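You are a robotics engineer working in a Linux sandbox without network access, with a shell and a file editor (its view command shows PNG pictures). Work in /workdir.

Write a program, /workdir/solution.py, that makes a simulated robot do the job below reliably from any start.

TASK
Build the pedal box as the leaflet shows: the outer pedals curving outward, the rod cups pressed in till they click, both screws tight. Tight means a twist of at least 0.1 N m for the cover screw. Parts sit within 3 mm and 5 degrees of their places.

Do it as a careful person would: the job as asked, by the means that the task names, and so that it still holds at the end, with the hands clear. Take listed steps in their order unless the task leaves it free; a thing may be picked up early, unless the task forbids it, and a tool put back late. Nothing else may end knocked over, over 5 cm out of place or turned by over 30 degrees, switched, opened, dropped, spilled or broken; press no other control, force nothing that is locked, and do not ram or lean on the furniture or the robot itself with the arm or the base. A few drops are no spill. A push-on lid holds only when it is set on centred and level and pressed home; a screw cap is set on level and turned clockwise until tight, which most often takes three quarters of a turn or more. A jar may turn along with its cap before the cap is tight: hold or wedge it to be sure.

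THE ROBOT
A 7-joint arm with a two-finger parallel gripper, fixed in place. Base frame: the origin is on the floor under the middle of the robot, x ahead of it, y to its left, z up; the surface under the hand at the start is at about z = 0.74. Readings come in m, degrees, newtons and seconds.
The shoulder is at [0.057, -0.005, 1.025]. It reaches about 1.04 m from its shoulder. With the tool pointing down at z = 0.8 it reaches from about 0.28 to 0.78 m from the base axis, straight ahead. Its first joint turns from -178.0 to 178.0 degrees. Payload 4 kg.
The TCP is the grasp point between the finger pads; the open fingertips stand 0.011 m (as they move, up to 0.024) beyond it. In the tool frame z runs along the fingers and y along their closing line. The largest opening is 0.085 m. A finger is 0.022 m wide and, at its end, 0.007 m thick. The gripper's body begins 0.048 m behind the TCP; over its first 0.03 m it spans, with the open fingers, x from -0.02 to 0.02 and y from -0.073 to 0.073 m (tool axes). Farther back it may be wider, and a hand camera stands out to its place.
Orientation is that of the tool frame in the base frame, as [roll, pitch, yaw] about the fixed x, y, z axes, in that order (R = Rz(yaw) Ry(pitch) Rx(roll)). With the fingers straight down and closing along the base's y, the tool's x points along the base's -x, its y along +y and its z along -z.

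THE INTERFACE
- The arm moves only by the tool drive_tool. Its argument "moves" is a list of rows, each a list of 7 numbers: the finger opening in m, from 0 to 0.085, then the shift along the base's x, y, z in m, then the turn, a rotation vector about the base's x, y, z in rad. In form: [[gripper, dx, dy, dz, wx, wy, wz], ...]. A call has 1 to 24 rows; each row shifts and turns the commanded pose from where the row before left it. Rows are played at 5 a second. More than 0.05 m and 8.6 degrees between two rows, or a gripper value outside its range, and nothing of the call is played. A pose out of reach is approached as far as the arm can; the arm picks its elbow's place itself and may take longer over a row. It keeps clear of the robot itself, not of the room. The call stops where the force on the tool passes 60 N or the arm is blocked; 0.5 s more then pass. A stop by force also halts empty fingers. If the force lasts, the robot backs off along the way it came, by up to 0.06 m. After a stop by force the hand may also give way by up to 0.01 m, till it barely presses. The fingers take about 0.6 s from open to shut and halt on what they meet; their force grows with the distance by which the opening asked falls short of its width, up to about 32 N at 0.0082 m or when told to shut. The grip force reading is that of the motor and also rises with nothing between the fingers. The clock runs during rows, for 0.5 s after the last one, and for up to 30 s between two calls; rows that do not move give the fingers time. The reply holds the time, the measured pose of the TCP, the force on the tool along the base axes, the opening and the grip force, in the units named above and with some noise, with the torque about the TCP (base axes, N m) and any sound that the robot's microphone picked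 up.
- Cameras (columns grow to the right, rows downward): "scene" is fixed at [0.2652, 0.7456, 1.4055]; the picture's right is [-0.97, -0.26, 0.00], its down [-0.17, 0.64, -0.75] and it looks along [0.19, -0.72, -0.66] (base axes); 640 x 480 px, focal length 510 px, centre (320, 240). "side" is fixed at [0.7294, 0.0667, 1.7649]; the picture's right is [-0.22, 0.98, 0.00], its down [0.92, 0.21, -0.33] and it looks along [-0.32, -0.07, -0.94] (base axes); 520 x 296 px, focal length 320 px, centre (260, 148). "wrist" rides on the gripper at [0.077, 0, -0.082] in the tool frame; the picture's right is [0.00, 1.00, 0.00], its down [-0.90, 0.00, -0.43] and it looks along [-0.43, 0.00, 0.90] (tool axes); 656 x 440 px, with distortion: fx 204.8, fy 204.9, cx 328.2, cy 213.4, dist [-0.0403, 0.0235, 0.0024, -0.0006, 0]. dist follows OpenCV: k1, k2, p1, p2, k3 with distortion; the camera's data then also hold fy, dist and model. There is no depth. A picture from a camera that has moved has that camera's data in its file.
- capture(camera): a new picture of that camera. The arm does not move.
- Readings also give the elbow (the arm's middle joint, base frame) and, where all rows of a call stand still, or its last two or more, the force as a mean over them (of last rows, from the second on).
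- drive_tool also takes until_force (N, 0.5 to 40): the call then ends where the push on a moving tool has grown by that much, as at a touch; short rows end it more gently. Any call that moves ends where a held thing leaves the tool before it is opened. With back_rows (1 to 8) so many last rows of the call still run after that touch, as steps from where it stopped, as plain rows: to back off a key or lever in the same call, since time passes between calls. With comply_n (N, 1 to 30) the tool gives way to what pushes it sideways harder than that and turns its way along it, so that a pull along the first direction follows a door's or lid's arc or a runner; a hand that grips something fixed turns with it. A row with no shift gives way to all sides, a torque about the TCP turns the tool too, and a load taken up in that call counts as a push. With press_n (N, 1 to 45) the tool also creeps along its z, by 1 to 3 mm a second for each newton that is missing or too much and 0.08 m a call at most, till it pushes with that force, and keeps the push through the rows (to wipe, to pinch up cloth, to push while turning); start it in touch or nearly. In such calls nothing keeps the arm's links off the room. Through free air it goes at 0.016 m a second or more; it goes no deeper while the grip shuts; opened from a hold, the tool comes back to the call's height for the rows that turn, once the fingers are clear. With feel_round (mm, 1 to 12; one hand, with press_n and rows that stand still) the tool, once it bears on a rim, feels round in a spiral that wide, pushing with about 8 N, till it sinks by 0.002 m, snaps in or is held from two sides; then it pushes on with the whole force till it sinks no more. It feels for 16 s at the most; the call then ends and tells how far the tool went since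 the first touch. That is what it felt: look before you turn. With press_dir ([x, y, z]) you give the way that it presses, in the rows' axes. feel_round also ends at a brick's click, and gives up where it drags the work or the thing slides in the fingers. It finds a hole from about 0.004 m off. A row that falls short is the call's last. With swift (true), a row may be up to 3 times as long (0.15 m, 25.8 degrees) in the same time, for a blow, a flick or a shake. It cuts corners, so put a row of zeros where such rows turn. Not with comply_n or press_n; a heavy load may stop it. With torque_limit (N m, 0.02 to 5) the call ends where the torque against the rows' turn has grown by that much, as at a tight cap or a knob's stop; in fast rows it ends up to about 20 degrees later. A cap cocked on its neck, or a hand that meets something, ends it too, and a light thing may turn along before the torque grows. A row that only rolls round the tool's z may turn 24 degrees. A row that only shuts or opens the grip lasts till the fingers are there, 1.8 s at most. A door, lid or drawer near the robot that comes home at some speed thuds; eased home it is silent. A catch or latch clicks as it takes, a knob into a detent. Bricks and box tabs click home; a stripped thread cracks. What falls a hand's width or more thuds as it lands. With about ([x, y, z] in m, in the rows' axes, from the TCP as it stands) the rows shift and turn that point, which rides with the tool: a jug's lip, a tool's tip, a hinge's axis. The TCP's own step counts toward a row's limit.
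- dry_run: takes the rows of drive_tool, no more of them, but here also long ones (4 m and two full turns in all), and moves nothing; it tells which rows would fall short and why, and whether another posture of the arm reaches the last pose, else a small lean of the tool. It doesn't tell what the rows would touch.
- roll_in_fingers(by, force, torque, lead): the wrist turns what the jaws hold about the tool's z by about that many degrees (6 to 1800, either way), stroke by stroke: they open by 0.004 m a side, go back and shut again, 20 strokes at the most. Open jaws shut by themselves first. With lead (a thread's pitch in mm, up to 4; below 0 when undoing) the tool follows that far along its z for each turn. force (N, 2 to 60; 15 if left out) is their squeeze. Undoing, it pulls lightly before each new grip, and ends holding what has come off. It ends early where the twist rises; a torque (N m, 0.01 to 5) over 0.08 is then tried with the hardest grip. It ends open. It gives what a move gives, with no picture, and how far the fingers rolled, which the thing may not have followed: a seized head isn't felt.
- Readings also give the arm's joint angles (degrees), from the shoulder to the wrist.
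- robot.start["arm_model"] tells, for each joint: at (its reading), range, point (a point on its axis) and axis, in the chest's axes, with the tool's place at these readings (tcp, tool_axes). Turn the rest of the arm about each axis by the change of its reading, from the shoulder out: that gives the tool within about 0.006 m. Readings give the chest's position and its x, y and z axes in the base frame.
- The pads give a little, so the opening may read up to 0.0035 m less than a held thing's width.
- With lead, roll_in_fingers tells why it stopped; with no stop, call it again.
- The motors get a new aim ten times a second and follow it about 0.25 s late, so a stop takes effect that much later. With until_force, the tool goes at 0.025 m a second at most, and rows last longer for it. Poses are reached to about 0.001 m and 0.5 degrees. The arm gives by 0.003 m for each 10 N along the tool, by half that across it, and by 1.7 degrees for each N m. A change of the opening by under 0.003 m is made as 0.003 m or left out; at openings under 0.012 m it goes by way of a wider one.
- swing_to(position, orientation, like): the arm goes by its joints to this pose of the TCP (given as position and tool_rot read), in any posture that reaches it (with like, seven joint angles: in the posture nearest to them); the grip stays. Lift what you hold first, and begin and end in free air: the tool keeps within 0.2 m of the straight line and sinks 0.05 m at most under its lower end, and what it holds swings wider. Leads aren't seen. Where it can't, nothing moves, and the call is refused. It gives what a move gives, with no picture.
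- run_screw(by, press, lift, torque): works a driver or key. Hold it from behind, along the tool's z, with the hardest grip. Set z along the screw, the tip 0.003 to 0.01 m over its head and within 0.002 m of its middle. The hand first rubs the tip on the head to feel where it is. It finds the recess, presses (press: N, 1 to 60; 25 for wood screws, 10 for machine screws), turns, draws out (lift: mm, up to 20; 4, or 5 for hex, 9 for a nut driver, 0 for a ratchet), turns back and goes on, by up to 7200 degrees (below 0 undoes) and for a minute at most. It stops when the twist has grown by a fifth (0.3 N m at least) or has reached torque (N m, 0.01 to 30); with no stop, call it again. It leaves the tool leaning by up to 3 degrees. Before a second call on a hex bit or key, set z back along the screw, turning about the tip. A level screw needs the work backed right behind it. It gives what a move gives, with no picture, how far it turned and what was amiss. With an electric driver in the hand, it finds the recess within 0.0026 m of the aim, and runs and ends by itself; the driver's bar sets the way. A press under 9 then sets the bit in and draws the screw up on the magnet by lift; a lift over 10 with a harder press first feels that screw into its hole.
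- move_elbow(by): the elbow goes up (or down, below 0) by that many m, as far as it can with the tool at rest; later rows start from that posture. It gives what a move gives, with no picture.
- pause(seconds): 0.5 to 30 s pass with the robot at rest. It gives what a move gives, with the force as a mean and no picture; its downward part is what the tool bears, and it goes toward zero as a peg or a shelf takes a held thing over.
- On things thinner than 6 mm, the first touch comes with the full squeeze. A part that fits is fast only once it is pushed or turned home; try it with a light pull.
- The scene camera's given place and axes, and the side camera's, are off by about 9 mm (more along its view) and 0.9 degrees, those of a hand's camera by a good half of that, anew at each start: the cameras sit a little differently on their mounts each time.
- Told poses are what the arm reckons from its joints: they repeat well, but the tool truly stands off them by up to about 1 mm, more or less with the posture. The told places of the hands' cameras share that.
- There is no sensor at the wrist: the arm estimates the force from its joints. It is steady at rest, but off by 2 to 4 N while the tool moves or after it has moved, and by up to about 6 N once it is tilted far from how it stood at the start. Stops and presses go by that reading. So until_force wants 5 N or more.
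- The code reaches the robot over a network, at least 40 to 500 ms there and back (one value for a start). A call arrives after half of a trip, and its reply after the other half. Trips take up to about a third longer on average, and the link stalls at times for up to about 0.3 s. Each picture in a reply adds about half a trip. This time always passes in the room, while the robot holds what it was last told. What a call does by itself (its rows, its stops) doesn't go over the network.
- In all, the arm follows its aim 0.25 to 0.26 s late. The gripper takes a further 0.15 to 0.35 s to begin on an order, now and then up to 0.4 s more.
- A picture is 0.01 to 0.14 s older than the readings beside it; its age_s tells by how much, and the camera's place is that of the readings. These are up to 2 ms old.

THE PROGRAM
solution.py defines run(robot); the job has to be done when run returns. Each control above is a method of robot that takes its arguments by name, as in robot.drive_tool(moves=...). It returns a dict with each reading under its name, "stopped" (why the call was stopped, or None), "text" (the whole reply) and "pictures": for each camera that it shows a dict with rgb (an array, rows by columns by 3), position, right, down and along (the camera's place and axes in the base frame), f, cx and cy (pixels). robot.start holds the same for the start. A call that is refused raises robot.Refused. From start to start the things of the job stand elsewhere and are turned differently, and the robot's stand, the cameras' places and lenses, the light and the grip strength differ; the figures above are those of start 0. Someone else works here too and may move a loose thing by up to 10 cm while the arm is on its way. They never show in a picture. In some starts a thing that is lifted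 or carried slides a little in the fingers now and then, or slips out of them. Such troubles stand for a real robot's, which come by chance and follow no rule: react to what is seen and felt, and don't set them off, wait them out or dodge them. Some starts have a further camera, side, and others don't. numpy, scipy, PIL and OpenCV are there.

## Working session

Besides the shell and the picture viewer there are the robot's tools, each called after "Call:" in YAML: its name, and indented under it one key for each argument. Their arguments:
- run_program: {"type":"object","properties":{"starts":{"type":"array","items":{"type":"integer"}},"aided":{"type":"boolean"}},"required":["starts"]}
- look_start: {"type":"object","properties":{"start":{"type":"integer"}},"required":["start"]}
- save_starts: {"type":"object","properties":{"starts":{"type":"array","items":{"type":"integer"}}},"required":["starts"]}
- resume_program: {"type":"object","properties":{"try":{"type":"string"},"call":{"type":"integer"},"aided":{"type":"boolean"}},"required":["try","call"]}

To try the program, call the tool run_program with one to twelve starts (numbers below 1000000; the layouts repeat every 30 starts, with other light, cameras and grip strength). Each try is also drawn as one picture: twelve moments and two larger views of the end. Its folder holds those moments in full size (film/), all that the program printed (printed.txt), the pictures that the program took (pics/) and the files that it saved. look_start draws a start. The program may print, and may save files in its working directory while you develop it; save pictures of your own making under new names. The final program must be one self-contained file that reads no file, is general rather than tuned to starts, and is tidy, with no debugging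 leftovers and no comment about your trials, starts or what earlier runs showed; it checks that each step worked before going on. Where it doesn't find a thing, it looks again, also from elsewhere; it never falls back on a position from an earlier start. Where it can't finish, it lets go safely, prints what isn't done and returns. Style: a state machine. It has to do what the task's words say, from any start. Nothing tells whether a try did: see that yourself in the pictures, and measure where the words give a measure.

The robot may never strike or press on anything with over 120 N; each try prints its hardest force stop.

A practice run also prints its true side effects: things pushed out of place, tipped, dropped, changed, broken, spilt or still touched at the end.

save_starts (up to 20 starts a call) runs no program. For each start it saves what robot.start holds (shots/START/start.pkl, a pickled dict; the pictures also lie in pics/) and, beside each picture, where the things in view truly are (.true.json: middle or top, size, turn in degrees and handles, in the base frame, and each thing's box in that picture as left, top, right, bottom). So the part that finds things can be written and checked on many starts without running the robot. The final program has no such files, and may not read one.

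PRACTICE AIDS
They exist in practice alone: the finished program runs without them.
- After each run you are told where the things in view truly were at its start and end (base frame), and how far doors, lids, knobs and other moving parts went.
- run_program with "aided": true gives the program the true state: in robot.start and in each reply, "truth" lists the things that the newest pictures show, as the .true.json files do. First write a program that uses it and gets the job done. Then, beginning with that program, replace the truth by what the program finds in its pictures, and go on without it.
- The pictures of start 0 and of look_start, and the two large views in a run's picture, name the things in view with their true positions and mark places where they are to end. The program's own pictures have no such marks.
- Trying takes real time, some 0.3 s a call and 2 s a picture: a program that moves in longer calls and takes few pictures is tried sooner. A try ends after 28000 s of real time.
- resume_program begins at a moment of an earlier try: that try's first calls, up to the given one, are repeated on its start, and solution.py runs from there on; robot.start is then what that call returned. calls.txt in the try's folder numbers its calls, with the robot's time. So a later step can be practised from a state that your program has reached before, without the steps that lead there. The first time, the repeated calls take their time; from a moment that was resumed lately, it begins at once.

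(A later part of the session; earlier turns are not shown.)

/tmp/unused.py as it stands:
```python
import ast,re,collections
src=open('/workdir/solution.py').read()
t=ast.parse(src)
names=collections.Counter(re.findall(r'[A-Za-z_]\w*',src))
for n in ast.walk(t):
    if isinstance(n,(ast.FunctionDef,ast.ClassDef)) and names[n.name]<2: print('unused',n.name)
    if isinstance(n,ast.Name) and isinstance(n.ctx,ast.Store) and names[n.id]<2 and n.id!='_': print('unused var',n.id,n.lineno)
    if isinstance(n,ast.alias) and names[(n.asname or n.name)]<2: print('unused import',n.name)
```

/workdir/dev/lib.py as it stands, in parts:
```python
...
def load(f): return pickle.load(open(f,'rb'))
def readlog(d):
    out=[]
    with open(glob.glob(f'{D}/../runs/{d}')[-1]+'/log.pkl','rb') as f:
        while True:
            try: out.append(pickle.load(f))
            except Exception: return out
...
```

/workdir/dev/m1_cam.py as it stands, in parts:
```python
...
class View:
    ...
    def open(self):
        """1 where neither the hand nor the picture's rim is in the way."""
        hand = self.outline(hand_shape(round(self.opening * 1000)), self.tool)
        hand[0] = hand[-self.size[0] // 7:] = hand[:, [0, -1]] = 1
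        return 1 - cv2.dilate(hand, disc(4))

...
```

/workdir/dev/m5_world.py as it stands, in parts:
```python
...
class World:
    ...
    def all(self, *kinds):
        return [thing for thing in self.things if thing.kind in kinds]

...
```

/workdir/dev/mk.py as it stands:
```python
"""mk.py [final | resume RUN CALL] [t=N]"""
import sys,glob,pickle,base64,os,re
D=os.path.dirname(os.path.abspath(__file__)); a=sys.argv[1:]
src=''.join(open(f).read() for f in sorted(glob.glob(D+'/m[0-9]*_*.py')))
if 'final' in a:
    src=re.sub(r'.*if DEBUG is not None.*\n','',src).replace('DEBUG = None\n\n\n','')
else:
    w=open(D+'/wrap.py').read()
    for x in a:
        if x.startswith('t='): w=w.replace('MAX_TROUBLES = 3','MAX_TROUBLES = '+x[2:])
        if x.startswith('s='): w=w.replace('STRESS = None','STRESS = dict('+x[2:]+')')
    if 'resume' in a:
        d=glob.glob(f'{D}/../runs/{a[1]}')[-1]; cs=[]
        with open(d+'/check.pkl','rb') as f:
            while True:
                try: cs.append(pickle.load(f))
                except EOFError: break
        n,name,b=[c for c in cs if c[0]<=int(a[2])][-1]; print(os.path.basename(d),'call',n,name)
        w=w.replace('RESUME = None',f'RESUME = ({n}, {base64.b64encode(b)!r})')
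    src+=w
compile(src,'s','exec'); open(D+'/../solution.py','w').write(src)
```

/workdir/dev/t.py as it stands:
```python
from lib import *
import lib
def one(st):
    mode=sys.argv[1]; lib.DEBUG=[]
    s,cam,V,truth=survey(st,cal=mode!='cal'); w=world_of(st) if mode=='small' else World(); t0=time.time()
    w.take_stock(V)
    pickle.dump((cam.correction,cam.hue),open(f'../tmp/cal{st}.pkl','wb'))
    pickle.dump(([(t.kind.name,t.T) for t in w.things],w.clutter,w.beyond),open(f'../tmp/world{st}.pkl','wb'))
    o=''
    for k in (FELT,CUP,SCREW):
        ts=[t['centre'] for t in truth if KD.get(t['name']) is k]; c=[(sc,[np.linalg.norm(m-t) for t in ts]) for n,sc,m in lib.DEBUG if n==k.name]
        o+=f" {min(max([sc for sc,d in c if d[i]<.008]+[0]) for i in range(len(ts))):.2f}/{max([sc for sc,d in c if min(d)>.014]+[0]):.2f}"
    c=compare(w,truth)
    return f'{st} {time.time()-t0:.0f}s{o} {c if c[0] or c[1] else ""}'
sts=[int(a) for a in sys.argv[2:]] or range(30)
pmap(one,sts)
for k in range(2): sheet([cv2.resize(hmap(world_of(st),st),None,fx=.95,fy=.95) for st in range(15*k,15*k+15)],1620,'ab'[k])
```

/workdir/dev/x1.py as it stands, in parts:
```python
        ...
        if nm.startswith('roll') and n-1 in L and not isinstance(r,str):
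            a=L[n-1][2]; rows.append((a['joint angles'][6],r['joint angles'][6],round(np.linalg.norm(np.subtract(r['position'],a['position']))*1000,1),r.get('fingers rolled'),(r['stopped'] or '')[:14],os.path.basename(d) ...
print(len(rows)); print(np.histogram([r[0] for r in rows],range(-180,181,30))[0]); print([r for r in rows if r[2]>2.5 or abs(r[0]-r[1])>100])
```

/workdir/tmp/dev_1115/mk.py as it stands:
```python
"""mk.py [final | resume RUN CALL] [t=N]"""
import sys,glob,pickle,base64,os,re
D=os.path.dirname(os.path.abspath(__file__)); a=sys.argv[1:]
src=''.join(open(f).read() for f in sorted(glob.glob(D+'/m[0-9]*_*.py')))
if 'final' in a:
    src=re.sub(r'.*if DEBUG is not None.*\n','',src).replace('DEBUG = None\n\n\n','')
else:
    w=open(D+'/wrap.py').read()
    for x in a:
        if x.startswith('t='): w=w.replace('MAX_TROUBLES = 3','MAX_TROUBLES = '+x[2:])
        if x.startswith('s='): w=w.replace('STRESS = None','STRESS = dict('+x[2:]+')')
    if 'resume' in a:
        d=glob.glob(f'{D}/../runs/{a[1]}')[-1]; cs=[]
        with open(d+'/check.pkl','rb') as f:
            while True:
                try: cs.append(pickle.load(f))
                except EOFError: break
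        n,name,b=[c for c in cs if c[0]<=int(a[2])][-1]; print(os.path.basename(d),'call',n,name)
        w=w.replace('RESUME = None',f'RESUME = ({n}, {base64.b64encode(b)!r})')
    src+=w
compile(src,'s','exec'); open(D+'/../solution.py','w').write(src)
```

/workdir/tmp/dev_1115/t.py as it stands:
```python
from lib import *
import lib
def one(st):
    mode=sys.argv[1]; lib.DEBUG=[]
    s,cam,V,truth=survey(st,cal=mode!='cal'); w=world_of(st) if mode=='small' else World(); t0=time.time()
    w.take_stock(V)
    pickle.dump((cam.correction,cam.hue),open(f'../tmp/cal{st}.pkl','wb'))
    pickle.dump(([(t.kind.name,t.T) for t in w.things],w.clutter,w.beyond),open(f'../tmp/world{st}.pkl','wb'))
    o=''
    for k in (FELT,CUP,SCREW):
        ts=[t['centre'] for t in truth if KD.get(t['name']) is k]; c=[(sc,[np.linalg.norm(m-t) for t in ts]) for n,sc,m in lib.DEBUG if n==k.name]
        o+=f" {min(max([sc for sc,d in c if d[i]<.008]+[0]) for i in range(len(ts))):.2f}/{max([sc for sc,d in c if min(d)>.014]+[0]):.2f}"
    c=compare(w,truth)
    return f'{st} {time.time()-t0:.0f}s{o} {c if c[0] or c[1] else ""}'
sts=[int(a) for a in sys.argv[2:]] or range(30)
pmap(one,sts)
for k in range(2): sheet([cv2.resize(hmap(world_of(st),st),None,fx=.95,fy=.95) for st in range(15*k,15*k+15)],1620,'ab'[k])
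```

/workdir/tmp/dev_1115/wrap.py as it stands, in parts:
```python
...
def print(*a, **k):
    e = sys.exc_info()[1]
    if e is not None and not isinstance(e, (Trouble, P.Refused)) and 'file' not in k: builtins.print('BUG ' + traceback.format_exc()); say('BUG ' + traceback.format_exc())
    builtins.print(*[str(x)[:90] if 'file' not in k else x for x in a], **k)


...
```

```bash
cd /workdir/dev && python t.py small 2>&1 | awk '{print}' | head -20 && python mk.py final && cp ../solution.py final_043.py && awk '{ if (length($0)>132) print FNR": "length($0) }' ../solution.py; python /tmp/unused.py; md5sum ../solution.py
```

```text
0 8s 0.58/0.17 0.67/0.27 0.47/0.13 
1 10s 0.77/0.15 0.54/0.20 0.61/0.18 
2 8s 0.57/0.11 0.56/0.20 0.45/0.30 
3 9s 0.73/0.18 0.55/0.28 0.66/0.28 
4 7s 0.82/0.16 0.67/0.21 0.60/0.26 
5 8s 0.70/0.20 0.63/0.28 0.47/0.13 
6 8s 0.78/0.17 0.54/0.22 0.53/0.05 
7 8s 0.79/0.20 0.48/0.24 0.50/0.12 
8 9s 0.73/0.17 0.52/0.24 0.64/0.09 
9 8s 0.76/0.16 0.57/0.20 0.49/0.25 
10 8s 0.71/0.20 0.45/0.26 0.59/0.00 
11 8s 0.86/0.16 0.41/0.25 0.58/0.08 
12 7s 0.76/0.17 0.57/0.25 0.60/0.29 
13 8s 0.76/0.18 0.62/0.30 0.44/0.19 
14 8s 0.66/0.17 0.53/0.20 0.55/0.24 
15 7s 0.76/0.18 0.55/0.12 0.61/0.07 
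16 8s 0.78/0.15 0.56/0.02 0.48/0.14 
17 8s 0.72/0.18 0.49/0.17 0.50/0.25 (['sustain pedal [-3, 0, 0]'], [])
18 8s 0.52/0.19 0.59/0.23 0.59/0.20 
19 8s 0.75/0.17 0.67/0.24 0.43/0.17 
8e78ba746420123a557627fc18ed0706  ../solution.py
```

Call:
run_program:
  starts: [190,191,192,193,194,195,196,197,198,199]

```text
start 190: the program ran to its end; ended at 1928 s after 987 calls; force stops 0; side effects: none; picture: runs/043_start190/film.png
truly, at the start (base frame, m): pedal box middle [0.471, 0.106, 0.772], turned 172.0 degrees; felt buffer middle [0.649, 0.043, 0.749], turned 154.0 degrees; soft pedal middle [0.476, 0.507, 0.748], turned -102.0 degrees; felt buffer middle [0.547, -0.208, 0.749], turned -11.0 degrees; sostenuto pedal middle [0.455, 0.328, 0.747], turned -89.0 degrees; felt buffer middle [0.669, -0.052, 0.749], turned 179.0 degrees; sustain pedal middle [0.469, 0.411, 0.748], turned -90.0 degrees; pedal box cover middle [0.494, -0.072, 0.768], turned 3.0 degrees; rod cup middle [0.724, -0.026, 0.749], turned -175.0 degrees; rod cup middle [0.384, 0.371, 0.749], turned -70.0 degrees; rod cup middle [0.398, 0.238, 0.749], turned 46.0 degrees; cover screw middle [0.638, 0.327, 0.744], turned 162.0 degrees; cover screw middle [0.459, 0.231, 0.744], turned -171.0 degrees; parts block middle [0.658, 0.18, 0.751], turned -90.0 degrees
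truly, at the end (base frame, m): pedal box middle [0.472, 0.107, 0.772], turned 172.0 degrees; felt buffer middle [0.547, 0.142, 0.759], turned 175.0 degrees; soft pedal middle [0.553, 0.148, 0.775], turned 172.0 degrees; felt buffer middle [0.409, 0.162, 0.759], turned 99.0 degrees; sostenuto pedal middle [0.478, 0.158, 0.775], turned 173.0 degrees; felt buffer middle [0.478, 0.152, 0.759], turned 110.0 degrees; sustain pedal middle [0.405, 0.168, 0.775], turned 172.0 degrees; pedal box cover middle [0.474, 0.127, 0.824], turned -8.0 degrees; rod cup middle [0.395, 0.062, 0.786], turned 72.0 degrees; rod cup middle [0.464, 0.052, 0.786], turned -170.0 degrees; rod cup middle [0.533, 0.042, 0.786], turned 108.0 degrees; cover screw middle [0.359, 0.143, 0.803], turned 89.0 degrees; cover screw middle [0.589, 0.111, 0.803], turned 65.0 degrees; cross screwdriver middle [0.686, 0.403, 0.755], turned 88.0 degrees; parts block middle [0.658, 0.18, 0.751], turned -90.0 degrees; leaflet middle [0.868, 0.187, 0.873], turned -85.0 degrees
The pedal box is built.

start 191: the program ran to its end; ended at 2349 s after 1194 calls; force stops 0; side effects: none; picture: runs/043_start191/film.png
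truly, at the start (base frame, m): pedal box middle [0.502, 0.166, 0.772], turned -100.0 degrees; felt buffer middle [0.673, -0.064, 0.749], turned 124.0 degrees; soft pedal middle [0.444, 0.511, 0.748], turned -79.0 degrees; felt buffer middle [0.75, -0.113, 0.749], turned -60.0 degrees; sostenuto pedal middle [0.483, 0.354, 0.747], turned -87.0 degrees; felt buffer middle [0.638, -0.009, 0.749], turned -128.0 degrees; sustain pedal middle [0.458, 0.411, 0.748], turned -87.0 degrees; pedal box cover middle [0.453, -0.104, 0.768], turned 156.0 degrees; rod cup middle [0.564, 0.423, 0.761], turned 81.0 degrees; rod cup middle [0.432, 0.35, 0.763], turned 3.0 degrees; rod cup middle [0.443, 0.385, 0.749], turned -45.0 degrees; cover screw middle [0.674, -0.13, 0.744], turned 160.0 degrees; cover screw middle [0.656, 0.055, 0.744], turned 18.0 degrees; hammer head middle [0.432, 0.639, 0.778], turned -180.0 degrees; hammer head middle [0.476, 0.639, 0.778], turned -180.0 degrees; hammer head middle [0.52, 0.639, 0.778], turned -180.0 degrees
truly, at the end (base frame, m): pedal box middle [0.503, 0.166, 0.772], turned -100.0 degrees; felt buffer middle [0.459, 0.174, 0.759], turned -173.0 degrees; soft pedal middle [0.466, 0.249, 0.775], turned -101.0 degrees; felt buffer middle [0.445, 0.106, 0.759], turned 114.0 degrees; sostenuto pedal middle [0.452, 0.176, 0.775], turned -100.0 degrees; sustain pedal middle [0.438, 0.1, 0.775], turned -100.0 degrees; pedal box cover middle [0.483, 0.17, 0.824], turned -100.0 degrees; rod cup middle [0.545, 0.086, 0.786], turned -79.0 degrees; rod cup middle [0.558, 0.157, 0.786], turned 163.0 degrees; rod cup middle [0.57, 0.224, 0.786], turned -65.0 degrees; cover screw middle [0.462, 0.056, 0.803], turned 68.0 degrees; cross screwdriver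 middle [0.722, 0.396, 0.755], turned 80.0 degrees; leaflet middle [0.875, 0.253, 0.873], turned -91.0 degrees; parts block middle [0.658, 0.18, 0.751], turned -90.0 degrees; hammer head middle [0.608, 0.639, 0.778], turned -180.0 degrees; hammer head middle [0.564, 0.639, 0.778], turned 180.0 degrees
fit_felt: the arm was stopped on its way (the held thing left the tool; the commanded pose is now the measured one)
fit_screw: the screw does not sit in its seat
The pedal box is built.

start 192: the program ran to its end; ended at 2273 s after 1092 calls; force stops 0; side effects: none; picture: runs/043_start192/film.png
truly, at the start (base frame, m): pedal box middle [0.475, 0.187, 0.772], turned 176.0 degrees; felt buffer middle [0.648, -0.104, 0.749], turned 76.0 degrees; soft pedal middle [0.463, 0.509, 0.748], turned -75.0 degrees; felt buffer middle [0.498, -0.177, 0.749], turned 158.0 degrees; sostenuto pedal middle [0.468, 0.337, 0.747], turned -97.0 degrees; felt buffer middle [0.68, -0.016, 0.749], turned -70.0 degrees; sustain pedal middle [0.469, 0.411, 0.748], turned -90.0 degrees; pedal box cover middle [0.464, -0.054, 0.768], turned -2.0 degrees; rod cup middle [0.695, 0.142, 0.749], turned -50.0 degrees; rod cup middle [0.493, 0.492, 0.753], turned -78.0 degrees; rod cup middle [0.651, 0.007, 0.749], turned -43.0 degrees; cover screw middle [0.44, 0.049, 0.744], turned -147.0 degrees; hammer head middle [0.432, 0.639, 0.778], turned -180.0 degrees
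truly, at the end (base frame, m): pedal box middle [0.474, 0.187, 0.772], turned 175.0 degrees; felt buffer middle [0.478, 0.232, 0.759], turned 56.0 degrees; soft pedal middle [0.553, 0.232, 0.775], turned 176.0 degrees; felt buffer middle [0.408, 0.237, 0.759], turned -173.0 degrees; sostenuto pedal middle [0.478, 0.238, 0.775], turned 176.0 degrees; felt buffer middle [0.548, 0.226, 0.759], turned -90.0 degrees; sustain pedal middle [0.403, 0.244, 0.775], turned 176.0 degrees; pedal box cover middle [0.476, 0.207, 0.824], turned 175.0 degrees; rod cup middle [0.54, 0.126, 0.786], turned -50.0 degrees; rod cup middle [0.401, 0.137, 0.786], turned 72.0 degrees; rod cup middle [0.471, 0.131, 0.786], turned 151.0 degrees; cross screwdriver middle [0.7, 0.415, 0.755], turned 94.0 degrees; parts block middle [0.646, 0.142, 0.751], turned -90.0 degrees; leaflet middle [0.87, 0.161, 0.873], turned -90.0 degrees; hammer head middle [0.608, 0.639, 0.778], turned -180.0 degrees; hammer head middle [0.564, 0.639, 0.778], turned 180.0 degrees
fit_cover: the cover is not where it was seen
The pedal box is built.

start 193: the program ran to its end; ended at 1854 s after 1062 calls; force stops 0; side effects: none; picture: runs/043_start193/film.png
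truly, at the start (base frame, m): pedal box middle [0.391, 0.05, 0.772], turned 94.0 degrees; felt buffer middle [0.658, 0.217, 0.749], turned -11.0 degrees; soft pedal middle [0.441, 0.375, 0.748], turned -90.0 degrees; felt buffer middle [0.742, -0.198, 0.749], turned -161.0 degrees; sostenuto pedal middle [0.445, 0.233, 0.747], turned -92.0 degrees; felt buffer middle [0.658, -0.119, 0.749], turned -60.0 degrees; sustain pedal middle [0.419, 0.311, 0.748], turned -90.0 degrees; pedal box cover middle [0.403, -0.171, 0.768], turned 0.0 degrees; rod cup middle [0.553, 0.009, 0.749], turned 147.0 degrees; rod cup middle [0.46, 0.431, 0.749], turned -178.0 degrees; rod cup middle [0.615, 0.133, 0.749], turned 137.0 degrees; cover screw middle [0.353, -0.271, 0.744], turned -119.0 degrees; hammer head middle [0.382, 0.538, 0.778], turned -180.0 degrees; hammer head middle [0.426, 0.538, 0.778], turned -180.0 degrees; cross screwdriver middle [0.612, 0.305, 0.755], turned 90.0 degrees; hammer head middle [0.47, 0.538, 0.778], turned 180.0 degrees
truly, at the end (base frame, m): pedal box middle [0.39, 0.05, 0.772], turned 93.0 degrees; felt buffer middle [0.439, -0.017, 0.759], turned -158.0 degrees; soft pedal middle [0.446, -0.023, 0.775], turned 93.0 degrees; felt buffer middle [0.431, 0.122, 0.759], turned 82.0 degrees; sostenuto pedal middle [0.441, 0.053, 0.775], turned 93.0 degrees; felt buffer middle [0.435, 0.052, 0.759], turned -45.0 degrees; sustain pedal middle [0.437, 0.128, 0.775], turned 94.0 degrees; pedal box cover middle [0.41, 0.051, 0.824], turned 93.0 degrees; rod cup middle [0.33, 0.116, 0.786], turned -5.0 degrees; rod cup middle [0.335, 0.047, 0.786], turned -8.0 degrees; rod cup middle [0.339, -0.023, 0.786], turned -5.0 degrees; cover screw middle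 [0.403, 0.167, 0.803], turned 129.0 degrees; cross screwdriver middle [0.612, 0.302, 0.755], turned 89.0 degrees; parts block middle [0.652, 0.062, 0.751], turned -89.0 degrees; leaflet middle [0.806, 0.113, 0.873], turned -95.0 degrees; hammer head middle [0.558, 0.538, 0.778], turned -180.0 degrees
fit_screw: the arm was stopped on its way (the held thing left the tool; the commanded pose is now the measured one)
The pedal box is built.

start 194: the program ran to its end; ended at 1955 s after 958 calls; force stops 0; side effects: none; picture: runs/043_start194/film.png
truly, at the start (base frame, m): pedal box middle [0.529, 0.08, 0.772], turned 23.0 degrees; felt buffer middle [0.766, -0.034, 0.749], turned 11.0 degrees; soft pedal middle [0.522, 0.472, 0.748], turned -95.0 degrees; felt buffer middle [0.763, -0.101, 0.749], turned -53.0 degrees; sostenuto pedal middle [0.531, 0.293, 0.747], turned -87.0 degrees; felt buffer middle [0.714, -0.134, 0.749], turned 2.0 degrees; sustain pedal middle [0.543, 0.383, 0.748], turned -87.0 degrees; pedal box cover middle [0.532, -0.105, 0.768], turned 0.0 degrees; rod cup middle [0.607, 0.463, 0.763], turned -32.0 degrees; rod cup middle [0.621, 0.236, 0.749], turned 145.0 degrees; rod cup middle [0.441, 0.236, 0.749], turned -105.0 degrees; cover screw middle [0.581, 0.235, 0.744], turned -102.0 degrees; cover screw middle [0.779, 0.097, 0.744], turned -71.0 degrees; hammer head middle [0.482, 0.588, 0.778], turned -180.0 degrees
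truly, at the end (base frame, m): pedal box middle [0.529, 0.08, 0.772], turned 23.0 degrees; felt buffer middle [0.611, 0.066, 0.759], turned 95.0 degrees; soft pedal middle [0.48, 0.004, 0.775], turned 23.0 degrees; felt buffer middle [0.547, 0.039, 0.759], turned 31.0 degrees; sostenuto pedal middle [0.549, 0.034, 0.775], turned 23.0 degrees; felt buffer middle [0.483, 0.012, 0.759], turned 99.0 degrees; sustain pedal middle [0.619, 0.062, 0.775], turned 23.0 degrees; pedal box cover middle [0.537, 0.062, 0.824], turned 23.0 degrees; rod cup middle [0.443, 0.105, 0.786], turned -59.0 degrees; rod cup middle [0.572, 0.159, 0.786], turned -74.0 degrees; rod cup middle [0.508, 0.132, 0.786], turned -72.0 degrees; cover screw middle [0.644, 0.107, 0.803], turned 33.0 degrees; cover screw middle [0.43, 0.017, 0.803], turned 10.0 degrees; cross screwdriver middle [0.761, 0.363, 0.755], turned 81.0 degrees; parts block middle [0.708, 0.13, 0.751], turned -90.0 degrees; leaflet middle [0.912, 0.167, 0.873], turned -90.0 degrees
The pedal box is built.

start 195: the program ran to its end; ended at 1969 s after 902 calls; force stops 0; side effects: none; picture: runs/043_start195/film.png
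truly, at the start (base frame, m): pedal box middle [0.485, 0.18, 0.772], turned -90.0 degrees; felt buffer middle [0.338, 0.183, 0.749], turned 46.0 degrees; soft pedal middle [0.44, 0.499, 0.748], turned -81.0 degrees; felt buffer middle [0.69, 0.235, 0.749], turned 87.0 degrees; sostenuto pedal middle [0.441, 0.352, 0.747], turned -90.0 degrees; felt buffer middle [0.666, -0.128, 0.749], turned -35.0 degrees; sustain pedal middle [0.419, 0.411, 0.748], turned -90.0 degrees; pedal box cover middle [0.447, -0.037, 0.768], turned -4.0 degrees; rod cup middle [0.498, 0.533, 0.749], turned -148.0 degrees; rod cup middle [0.656, 0.335, 0.749], turned 105.0 degrees; rod cup middle [0.346, 0.233, 0.749], turned -104.0 degrees; cover screw middle [0.688, 0.276, 0.744], turned -156.0 degrees; cover screw middle [0.429, -0.175, 0.744], turned -156.0 degrees; parts block middle [0.608, 0.18, 0.751], turned -90.0 degrees; cross screwdriver middle [0.604, 0.416, 0.755], turned 92.0 degrees; leaflet middle [0.827, 0.171, 0.873], turned -92.0 degrees
truly, at the end (base frame, m): pedal box middle [0.483, 0.172, 0.772], turned -91.0 degrees; felt buffer middle [0.438, 0.174, 0.759], turned 90.0 degrees; soft pedal middle [0.433, 0.249, 0.775], turned -92.0 degrees; felt buffer middle [0.44, 0.243, 0.759], turned 179.0 degrees; sostenuto pedal middle [0.432, 0.173, 0.775], turned -91.0 degrees; felt buffer middle [0.437, 0.103, 0.759], turned 76.0 degrees; sustain pedal middle [0.43, 0.098, 0.775], turned -91.0 degrees; pedal box cover middle [0.463, 0.173, 0.824], turned 89.0 degrees; rod cup middle [0.539, 0.171, 0.786], turned -57.0 degrees; rod cup middle [0.54, 0.241, 0.786], turned -68.0 degrees; rod cup middle [0.538, 0.101, 0.786], turned -37.0 degrees; cover screw middle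 [0.46, 0.057, 0.803], turned 53.0 degrees; cover screw middle [0.465, 0.289, 0.803], turned 29.0 degrees; cross screwdriver middle [0.602, 0.415, 0.755], turned 91.0 degrees; parts block middle [0.608, 0.18, 0.751], turned -90.0 degrees; leaflet middle [0.827, 0.171, 0.873], turned -92.0 degrees
The pedal box is built.

start 196: the program ran to its end; ended at 1817 s after 985 calls; force stops 0; side effects: none; picture: runs/043_start196/film.png
truly, at the start (base frame, m): pedal box middle [0.485, 0.13, 0.772], turned -90.0 degrees; felt buffer middle [0.619, -0.168, 0.749], turned 3.0 degrees; soft pedal middle [0.437, 0.452, 0.748], turned -97.0 degrees; felt buffer middle [0.637, -0.035, 0.749], turned -138.0 degrees; sostenuto pedal middle [0.439, 0.303, 0.747], turned -87.0 degrees; felt buffer middle [0.612, -0.081, 0.749], turned -82.0 degrees; sustain pedal middle [0.407, 0.391, 0.748], turned -97.0 degrees; pedal box cover middle [0.424, -0.08, 0.768], turned -179.0 degrees; rod cup middle [0.418, 0.353, 0.749], turned 106.0 degrees; rod cup middle [0.543, 0.384, 0.749], turned 66.0 degrees; rod cup middle [0.604, -0.123, 0.749], turned -10.0 degrees; cover screw middle [0.672, 0.243, 0.744], turned 81.0 degrees; cover screw middle [0.366, 0.064, 0.744], turned -66.0 degrees; parts block middle [0.608, 0.13, 0.751], turned -90.0 degrees; cross screwdriver middle [0.623, 0.373, 0.755], turned 77.0 degrees; leaflet middle [0.808, 0.134, 0.873], turned -92.0 degrees
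truly, at the end (base frame, m): pedal box middle [0.485, 0.13, 0.772], turned -90.0 degrees; felt buffer middle [0.44, 0.06, 0.759], turned 105.0 degrees; soft pedal middle [0.434, 0.205, 0.775], turned -91.0 degrees; felt buffer middle [0.44, 0.131, 0.759], turned 26.0 degrees; sostenuto pedal middle [0.434, 0.131, 0.775], turned -91.0 degrees; felt buffer middle [0.44, 0.2, 0.759], turned -108.0 degrees; sustain pedal middle [0.434, 0.055, 0.775], turned -91.0 degrees; pedal box cover middle [0.465, 0.13, 0.824], turned -90.0 degrees; rod cup middle [0.541, 0.199, 0.786], turned -52.0 degrees; rod cup middle [0.541, 0.059, 0.786], turned 144.0 degrees; rod cup middle [0.541, 0.13, 0.786], turned -55.0 degrees; cover screw middle [0.465, 0.246, 0.803], turned 39.0 degrees; cross screwdriver middle [0.622, 0.373, 0.755], turned 76.0 degrees; parts block middle [0.608, 0.13, 0.751], turned -90.0 degrees; leaflet middle [0.808, 0.134, 0.873], turned -92.0 degrees; hammer head middle [0.558, 0.589, 0.778], turned -180.0 degrees
fit_cup: the fingers did not close on the rod cup
The pedal box is built.

start 197: the program ran to its end; ended at 1978 s after 1172 calls; force stops 0; side effects: none; picture: runs/043_start197/film.png
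truly, at the start (base frame, m): pedal box middle [0.514, 0.255, 0.772], turned 180.0 degrees; felt buffer middle [0.768, 0.181, 0.749], turned 59.0 degrees; soft pedal middle [0.538, 0.563, 0.748], turned -83.0 degrees; felt buffer middle [0.774, -0.025, 0.749], turned -49.0 degrees; sostenuto pedal middle [0.491, 0.377, 0.747], turned -91.0 degrees; felt buffer middle [0.648, 0.133, 0.749], turned -134.0 degrees; sustain pedal middle [0.519, 0.461, 0.748], turned -90.0 degrees; pedal box cover middle [0.579, -0.003, 0.768], turned -176.0 degrees; rod cup middle [0.581, 0.446, 0.751], turned -77.0 degrees; rod cup middle [0.475, 0.34, 0.753], turned -161.0 degrees; rod cup middle [0.582, 0.135, 0.749], turned 90.0 degrees; cover screw middle [0.542, 0.135, 0.744], turned -14.0 degrees; cover screw middle [0.635, 0.399, 0.744], turned 152.0 degrees; black plug middle [0.442, -0.211, 0.747], turned 0.0 degrees; red plug middle [0.52, -0.223, 0.747], turned 0.0 degrees; white plug middle [0.402, -0.241, 0.747], turned 0.0 degrees
truly, at the end (base frame, m): pedal box middle [0.514, 0.256, 0.772], turned 180.0 degrees; felt buffer middle [0.445, 0.301, 0.759], turned -16.0 degrees; soft pedal middle [0.59, 0.306, 0.775], turned -180.0 degrees; felt buffer middle [0.515, 0.301, 0.759], turned -109.0 degrees; sostenuto pedal middle [0.515, 0.306, 0.775], turned 180.0 degrees; felt buffer middle [0.584, 0.3, 0.759], turned -159.0 degrees; sustain pedal middle [0.439, 0.307, 0.775], turned 180.0 degrees; pedal box cover middle [0.514, 0.276, 0.824], turned 180.0 degrees; rod cup middle [0.444, 0.2, 0.786], turned 62.0 degrees; rod cup middle [0.585, 0.199, 0.786], turned 138.0 degrees; rod cup middle [0.515, 0.2, 0.786], turned -102.0 degrees; cover screw middle [0.398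, 0.276, 0.803], turned -63.0 degrees; cross screwdriver middle [0.701, 0.482, 0.755], turned 93.0 degrees; parts block middle [0.708, 0.23, 0.751], turned -90.0 degrees; hammer head middle [0.658, 0.689, 0.778], turned -180.0 degrees; leaflet middle [0.919, 0.23, 0.873], turned -92.0 degrees
fit_felt: the fingers did not close on the felt
fit_screw: the screw has slipped out of the fingers
The pedal box is built.

start 198: the program ran to its end; ended at 2016 s after 1051 calls; force stops 0; side effects: none; picture: runs/043_start198/film.png
truly, at the start (base frame, m): pedal box middle [0.529, 0.076, 0.772], turned -86.0 degrees; felt buffer middle [0.412, -0.057, 0.749], turned 93.0 degrees; soft pedal middle [0.47, 0.378, 0.748], turned -91.0 degrees; felt buffer middle [0.829, -0.144, 0.749], turned -50.0 degrees; sostenuto pedal middle [0.491, 0.252, 0.747], turned -90.0 degrees; felt buffer middle [0.681, -0.154, 0.749], turned -147.0 degrees; sustain pedal middle [0.469, 0.311, 0.748], turned -90.0 degrees; pedal box cover middle [0.471, -0.18, 0.768], turned -11.0 degrees; rod cup middle [0.653, -0.105, 0.749], turned 127.0 degrees; rod cup middle [0.4, 0.22, 0.749], turned -10.0 degrees; rod cup middle [0.696, 0.133, 0.749], turned -146.0 degrees; cover screw middle [0.708, 0.023, 0.744], turned -40.0 degrees; cover screw middle [0.686, -0.05, 0.744], turned 101.0 degrees; black plug middle [0.392, -0.361, 0.747], turned 0.0 degrees; red plug middle [0.47, -0.373, 0.747], turned 0.0 degrees; yellow plug middle [0.509, -0.379, 0.747], turned 0.0 degrees
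truly, at the end (base frame, m): pedal box middle [0.529, 0.076, 0.772], turned -86.0 degrees; felt buffer middle [0.48, 0.143, 0.759], turned -100.0 degrees; soft pedal middle [0.473, 0.149, 0.775], turned -87.0 degrees; felt buffer middle [0.488, 0.004, 0.759], turned -118.0 degrees; sostenuto pedal middle [0.478, 0.072, 0.775], turned -86.0 degrees; felt buffer middle [0.484, 0.073, 0.759], turned -130.0 degrees; sustain pedal middle [0.483, -0.002, 0.775], turned -86.0 degrees; pedal box cover middle [0.509, 0.075, 0.824], turned 94.0 degrees; rod cup middle [0.581, 0.149, 0.786], turned -63.0 degrees; rod cup middle [0.589, 0.011, 0.786], turned 112.0 degrees; rod cup middle [0.585, 0.079, 0.786], turned -62.0 degrees; cross screwdriver middle [0.68, 0.347, 0.755], turned 84.0 degrees; parts block middle [0.658, 0.08, 0.751], turned -90.0 degrees; leaflet middle [0.85, 0.129, 0.873], turned -86.0 degrees; hammer head middle [0.608, 0.539, 0.778], turned -180.0 degrees; hammer head middle [0.564, 0.539, 0.778], turned 180.0 degrees
fit_felt: the fingers did not close on the felt
The pedal box is built.

start 199: the program ran to its end; ended at 1824 s after 915 calls; force stops 0; side effects: none; picture: runs/043_start199/film.png
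truly, at the start (base frame, m): pedal box middle [0.535, 0.13, 0.772], turned -90.0 degrees; felt buffer middle [0.353, 0.057, 0.749], turned 152.0 degrees; soft pedal middle [0.473, 0.466, 0.748], turned -91.0 degrees; felt buffer middle [0.739, 0.115, 0.749], turned -29.0 degrees; sostenuto pedal middle [0.491, 0.302, 0.747], turned -90.0 degrees; felt buffer middle [0.687, -0.045, 0.749], turned 121.0 degrees; sustain pedal middle [0.469, 0.361, 0.748], turned -90.0 degrees; pedal box cover middle [0.444, -0.153, 0.768], turned 11.0 degrees; rod cup middle [0.426, 0.032, 0.749], turned -15.0 degrees; rod cup middle [0.584, -0.042, 0.749], turned 40.0 degrees; rod cup middle [0.693, 0.006, 0.749], turned -114.0 degrees; cover screw middle [0.389, 0.16, 0.744], turned -160.0 degrees; cover screw middle [0.733, 0.18, 0.744], turned 138.0 degrees; parts block middle [0.658, 0.13, 0.751], turned -90.0 degrees
truly, at the end (base frame, m): pedal box middle [0.535, 0.13, 0.772], turned -90.0 degrees; felt buffer middle [0.489, 0.061, 0.759], turned -27.0 degrees; soft pedal middle [0.484, 0.205, 0.775], turned -90.0 degrees; felt buffer middle [0.49, 0.13, 0.759], turned 75.0 degrees; sostenuto pedal middle [0.484, 0.131, 0.775], turned -91.0 degrees; felt buffer middle [0.49, 0.2, 0.759], turned -105.0 degrees; sustain pedal middle [0.484, 0.055, 0.775], turned -91.0 degrees; pedal box cover middle [0.515, 0.131, 0.824], turned 90.0 degrees; rod cup middle [0.591, 0.2, 0.786], turned -50.0 degrees; rod cup middle [0.591, 0.059, 0.786], turned -42.0 degrees; rod cup middle [0.591, 0.129, 0.786], turned -51.0 degrees; cover screw middle [0.515, 0.246, 0.803], turned -27.0 degrees; cover screw middle [0.515, 0.014, 0.803], turned -9.0 degrees; cross screwdriver middle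 [0.711, 0.32, 0.755], turned 91.0 degrees; parts block middle [0.658, 0.13, 0.751], turned -90.0 degrees; leaflet middle [0.882, 0.073, 0.873], turned -90.0 degrees
The pedal box is built.
```

```bash
cd /workdir && md5sum solution.py dev/final_043.py; ls runs/043_start191 runs/043_start191/film; ls runs/043_start191/pics | wc -l; ls runs/043_start191/pics | tail -6; tail -12 runs/043_start191/calls.txt | cut -c1-260; cat dev/mont.py
```

```text
8e78ba746420123a557627fc18ed0706  solution.py
8e78ba746420123a557627fc18ed0706  dev/final_043.py
runs/043_start191:
calls.txt
film
film.png
pics
printed.txt
solution.py

runs/043_start191/film:
00_0s.png
01_47s.png
02_133s.png
03_221s.png
04_337s.png
05_532s.png
06_813s.png
07_1005s.png
08_1239s.png
09_1524s.png
10_1943s.png
11_2349s.png
458
966_wrist.json
966_wrist.png
974_wrist.json
974_wrist.png
977_wrist.json
977_wrist.png
1183 2328.0 s swing_to
1184 2331.6 s swing_to
1185 2334.5 s swing_to
1186 2336.0 s swing_to
1187 2337.3 s pause
1188 2337.6 s capture
1189 2341.5 s drive_tool
1190 2342.5 s drive_tool
1191 2343.6 s drive_tool
1192 2345.4 s drive_tool
1193 2346.9 s drive_tool
1194 2349.2 s drive_tool
import sys,pickle,cv2,numpy as np,os
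# mont.py out scale cols files...
out,sc,cols=sys.argv[1],float(sys.argv[2]),int(sys.argv[3])
ims=[]
for f in sys.argv[4:]:
    crop=None
    if '@' in f: f,c=f.split('@'); crop=list(map(int,c.split(',')))
    if f.endswith('.pkl'):
        d=pickle.load(open(f,'rb')); im=list(d['pictures'].values())[0]['rgb'][:,:,::-1]
    else: im=cv2.imread(f)
    if crop: im=im[crop[1]:crop[3],crop[0]:crop[2]]
    im=cv2.resize(im,None,fx=sc,fy=sc,interpolation=cv2.INTER_CUBIC if sc>1 else cv2.INTER_AREA)
    cv2.putText(im,os.path.basename(f)[:-4],(5,18),0,.6,(0,0,255),2)
    ims.append(im)
h=max(i.shape[0] for i in ims); w=max(i.shape[1] for i in ims)
ims=[cv2.copyMakeBorder(i,0,h-i.shape[0],0,w-i.shape[1],0) for i in ims]
while len(ims)%cols: ims.append(ims[0]*0)
cv2.imwrite(out,np.vstack([np.hstack(ims[i:i+cols]) for i in range(0,len(ims),cols)]))
```

View /workdir/runs/043_start191/film.png

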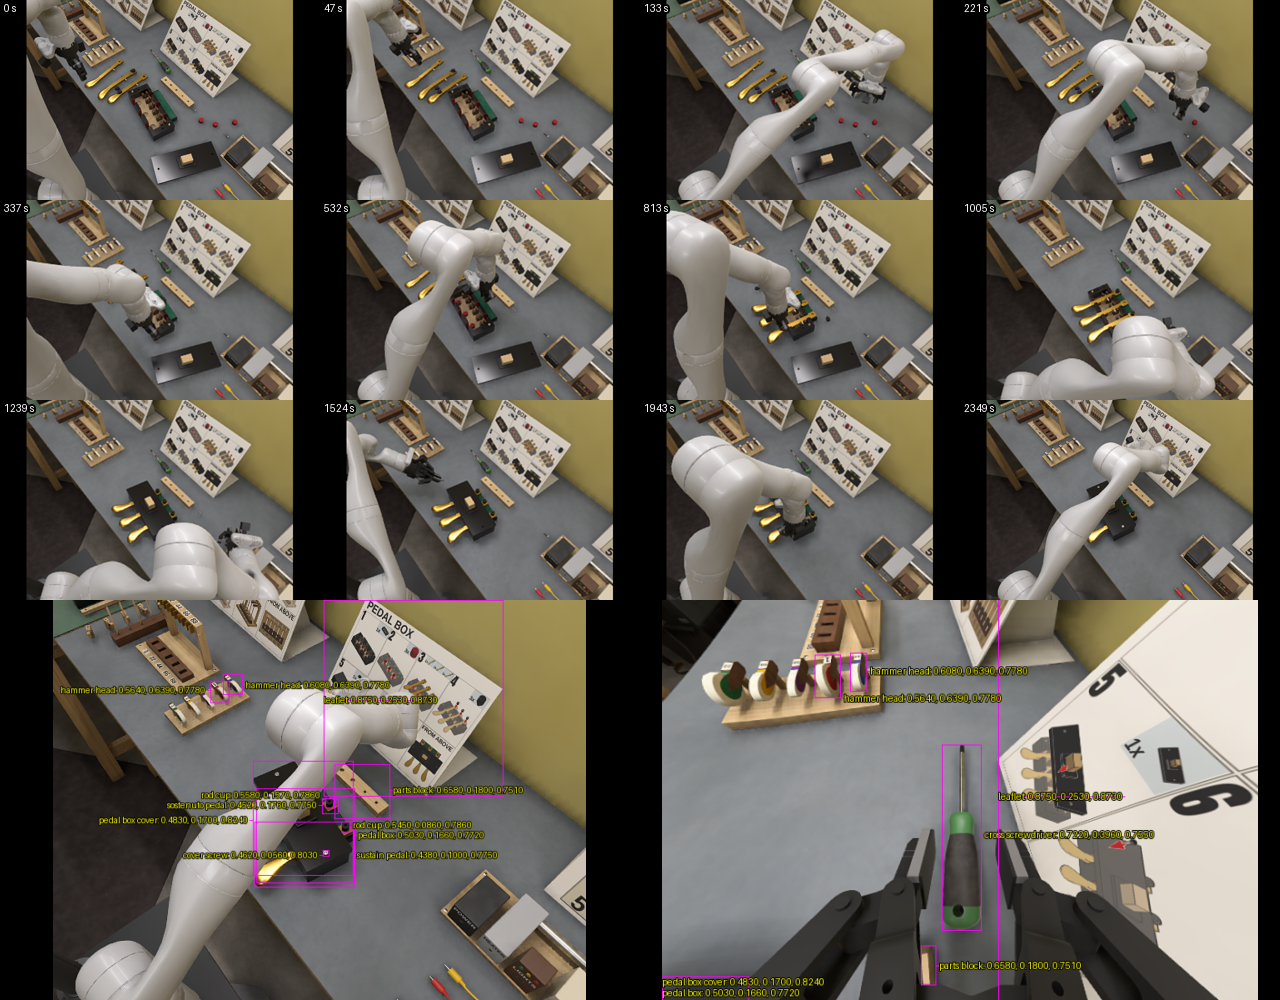

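```bash
cd /workdir && cat runs/043_start191/pics/977_wrist.json | head -c 900; echo; cat > dev/ends.py <<'E'
"ends.py RUN start:x,y,yaw ... (true end pose of the box): crops of the last close views of the screws and felts"
import sys,glob,json,cv2,numpy as np,os
run=sys.argv[1]; rows=[]
def proj(c,p):
    d=p-np.array(c['position']); v=np.array([d@c['right'],d@c['down'],d@c['along']])
    if v[2]<.03: return None
    uv=cv2.projectPoints(v[None],np.zeros(3),np.zeros(3),np.array([[c['f'],0,c['cx']],[0,c.get('fy',c['f']),c['cy']],[0,0,1.]]),np.array(c.get('dist',[0]*5),float))[0].ravel()
    return uv,np.linalg.norm(d),-d[2]/np.linalg.norm(d)
for a in sys.argv[2:]:
    s,r=a.split(':'); x,y,yaw=map(float,r.split(',')); t=np.radians(yaw)
    ex=np.array([np.cos(t),np.sin(t),0]); ey=np.array([-ex[1],ex[0],0]); c0=np.array([x,y,.74])-.02*ey
    d=f'/workdir/runs/{run}_start{s}/pics'
    pics=sorted((int(os.path.basename(f).split('_')[0]),f) for f in glob.glob(d+'/*_wrist.json'))
    cams=[(n,f,json.load(open(f))) for n,f in pics]
    row=[]
    for sg in (-1,1):
        p=c0+sg*.116*ex+[0,0,.075]
        ok=[(n,f,q) for n,f,c in cams if (q:=proj(c,p)) and q[1]<.2 and q[2]>.6 and 40<q[0][0]<616 and 40<q[0][1]<240]
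        n,f,q=ok[-1]; im=cv2.imread(f[:-4]+'png'); h=int(.022*205/q[1])
        im=cv2.resize(cv2.getRectSubPix(im,(2*h,2*h),tuple(map(float,q[0]))),(160,160),interpolation=cv2.INTER_CUBIC)
        cv2.putText(im,f'{s} #{n}',(3,14),0,.5,(0,255,255),1); row.append(im)
    best=(0,None)
    for n,f,c in cams:
        qs=[proj(c,c0+k*.07*ex-.025*ey+[0,0,.028]) for k in (-1,0,1)]
        if all(q and q[1]<.3 and 10<q[0][0]<646 and 10<q[0][1]<430 for q in qs):
            im=cv2.imread(f[:-4]+'png'); v=[cv2.getRectSubPix(im,(7,7),tuple(map(float,q[0]))).reshape(-1,3).mean(0) for q in qs]
            if all(b[2]>1.7*b[1] and b[2]>50 for b in v): best=(n,im,qs)
    if best[1] is None: row.append(np.zeros((160,320,3),np.uint8))
    else:
        n,im,qs=best; m=qs[1][0]; dv=qs[2][0]-qs[0][0]; M=cv2.getRotationMatrix2D(tuple(map(float,m)),np.degrees(np.arctan2(dv[1],dv[0])),200/np.linalg.norm(dv))
        M[:,2]+=np.array([160,80])-m; im=cv2.warpAffine(im,M,(320,160),flags=cv2.INTER_CUBIC); cv2.putText(im,f'#{n}',(3,14),0,.5,(0,255,255),1); row.append(im)
    rows.append(np.hstack(row))
while len(rows)%2: rows.append(rows[0]*0)
cv2.imwrite(f'/workdir/tmp/ends_{run}.png',np.vstack([np.hstack(rows[i:i+2]) for i in range(0,len(rows),2)])); print('ok')
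E
python dev/ends.py 043 190:.472,.107,172 191:.503,.166,-100 192:.474,.187,175 193:.39,.05,93 194:.529,.08,23 195:.483,.172,-91 196:.485,.13,-90 197:.514,.256,180 198:.529,.076,-86 199:.535,.13,-90
```

```text
{"position": [0.5913, 0.286, 0.9244], "right": [0.987, 0.1604, 0.002], "down": [0.144, -0.891, 0.4305], "along": [0.0708, -0.4247, -0.9026], "f": 204.8, "cx": 328.2, "cy": 213.4, "fy": 204.9, "dist": [-0.0403, 0.0235, 0.0024, -0.0006, 0], "model": "radial", "age_s": 0.028}
ok
```

View /workdir/tmp/ends_043.png

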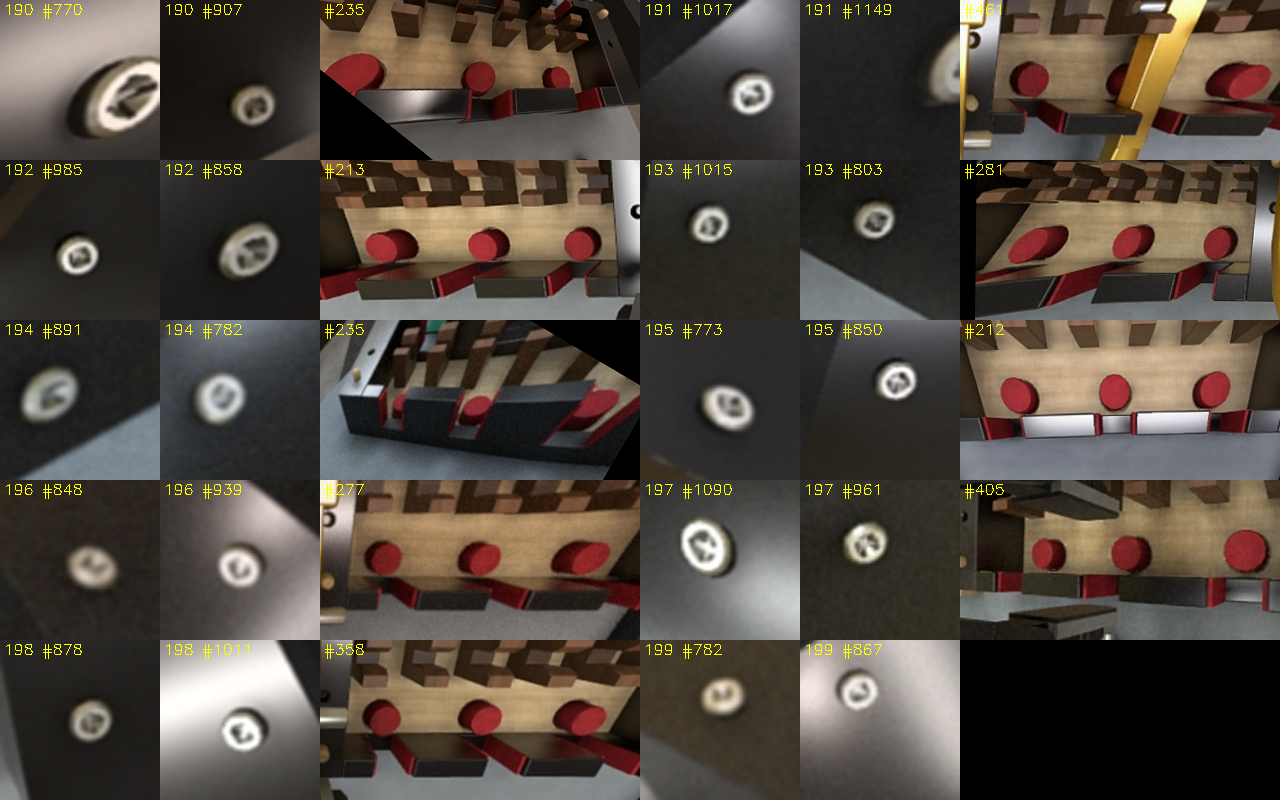

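```bash
cd /workdir && python - <<'E'
import json,glob,sys
sys.path.insert(0,'/workdir/dev')
for s in (12,13):
    for f in sorted(glob.glob(f'shots/{s}/pics/*.true.json')):
        d=json.load(open(f)); d=d['things'] if isinstance(d,dict) and 'things' in d else d
        print(s,f.split('/')[-1],[(t['centre'],t['yaw']) for t in d if t['name']=='parts block'])
import os
os.chdir('dev')
from lib import *
for d in sorted(glob.glob('/workdir/runs/0[234]*')):
    s=int(d.split('start')[-1])
    if s%30 not in (12,13) or not os.path.exists(d+'/log.pkl'): continue
    L=readlog(os.path.basename(d))
    c=[t['centre'] for n,k,r in L if isinstance(r,dict) for t in (r.get('truth') or []) if t['name']=='parts block']
    if c: print(os.path.basename(d),c[0],c[-1])
E
for s in 190 191 192 193 194 195 196 197 198 199; do echo $s $(grep -c roll_in runs/043_start$s/calls.txt) $(diff -q runs/043_start$s/solution.py solution.py); done
```

```text
12 000_scene.true.json []
12 000_side.true.json []
12 000_wrist.true.json []
13 000_scene.true.json []
13 000_side.true.json []
13 000_wrist.true.json []
027_start13 [0.652, 0.062, 0.751] [0.652, 0.062, 0.751]
029_start12 [0.646, 0.142, 0.751] [0.646, 0.142, 0.751]
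030_start13 [0.652, 0.062, 0.751] [0.652, 0.062, 0.751]
034_start132 [0.646, 0.142, 0.751] [0.646, 0.142, 0.751]
034_start133 [0.652, 0.062, 0.751] [0.652, 0.062, 0.751]
040_start162 [0.646, 0.142, 0.751] [0.646, 0.142, 0.751]
040_start163 [0.652, 0.062, 0.751] [0.652, 0.062, 0.751]
041_start163 [0.652, 0.062, 0.751] [0.652, 0.062, 0.751]
190 6
191 6
192 6
193 6
194 6
195 6
196 6
197 6
198 6
199 6
```

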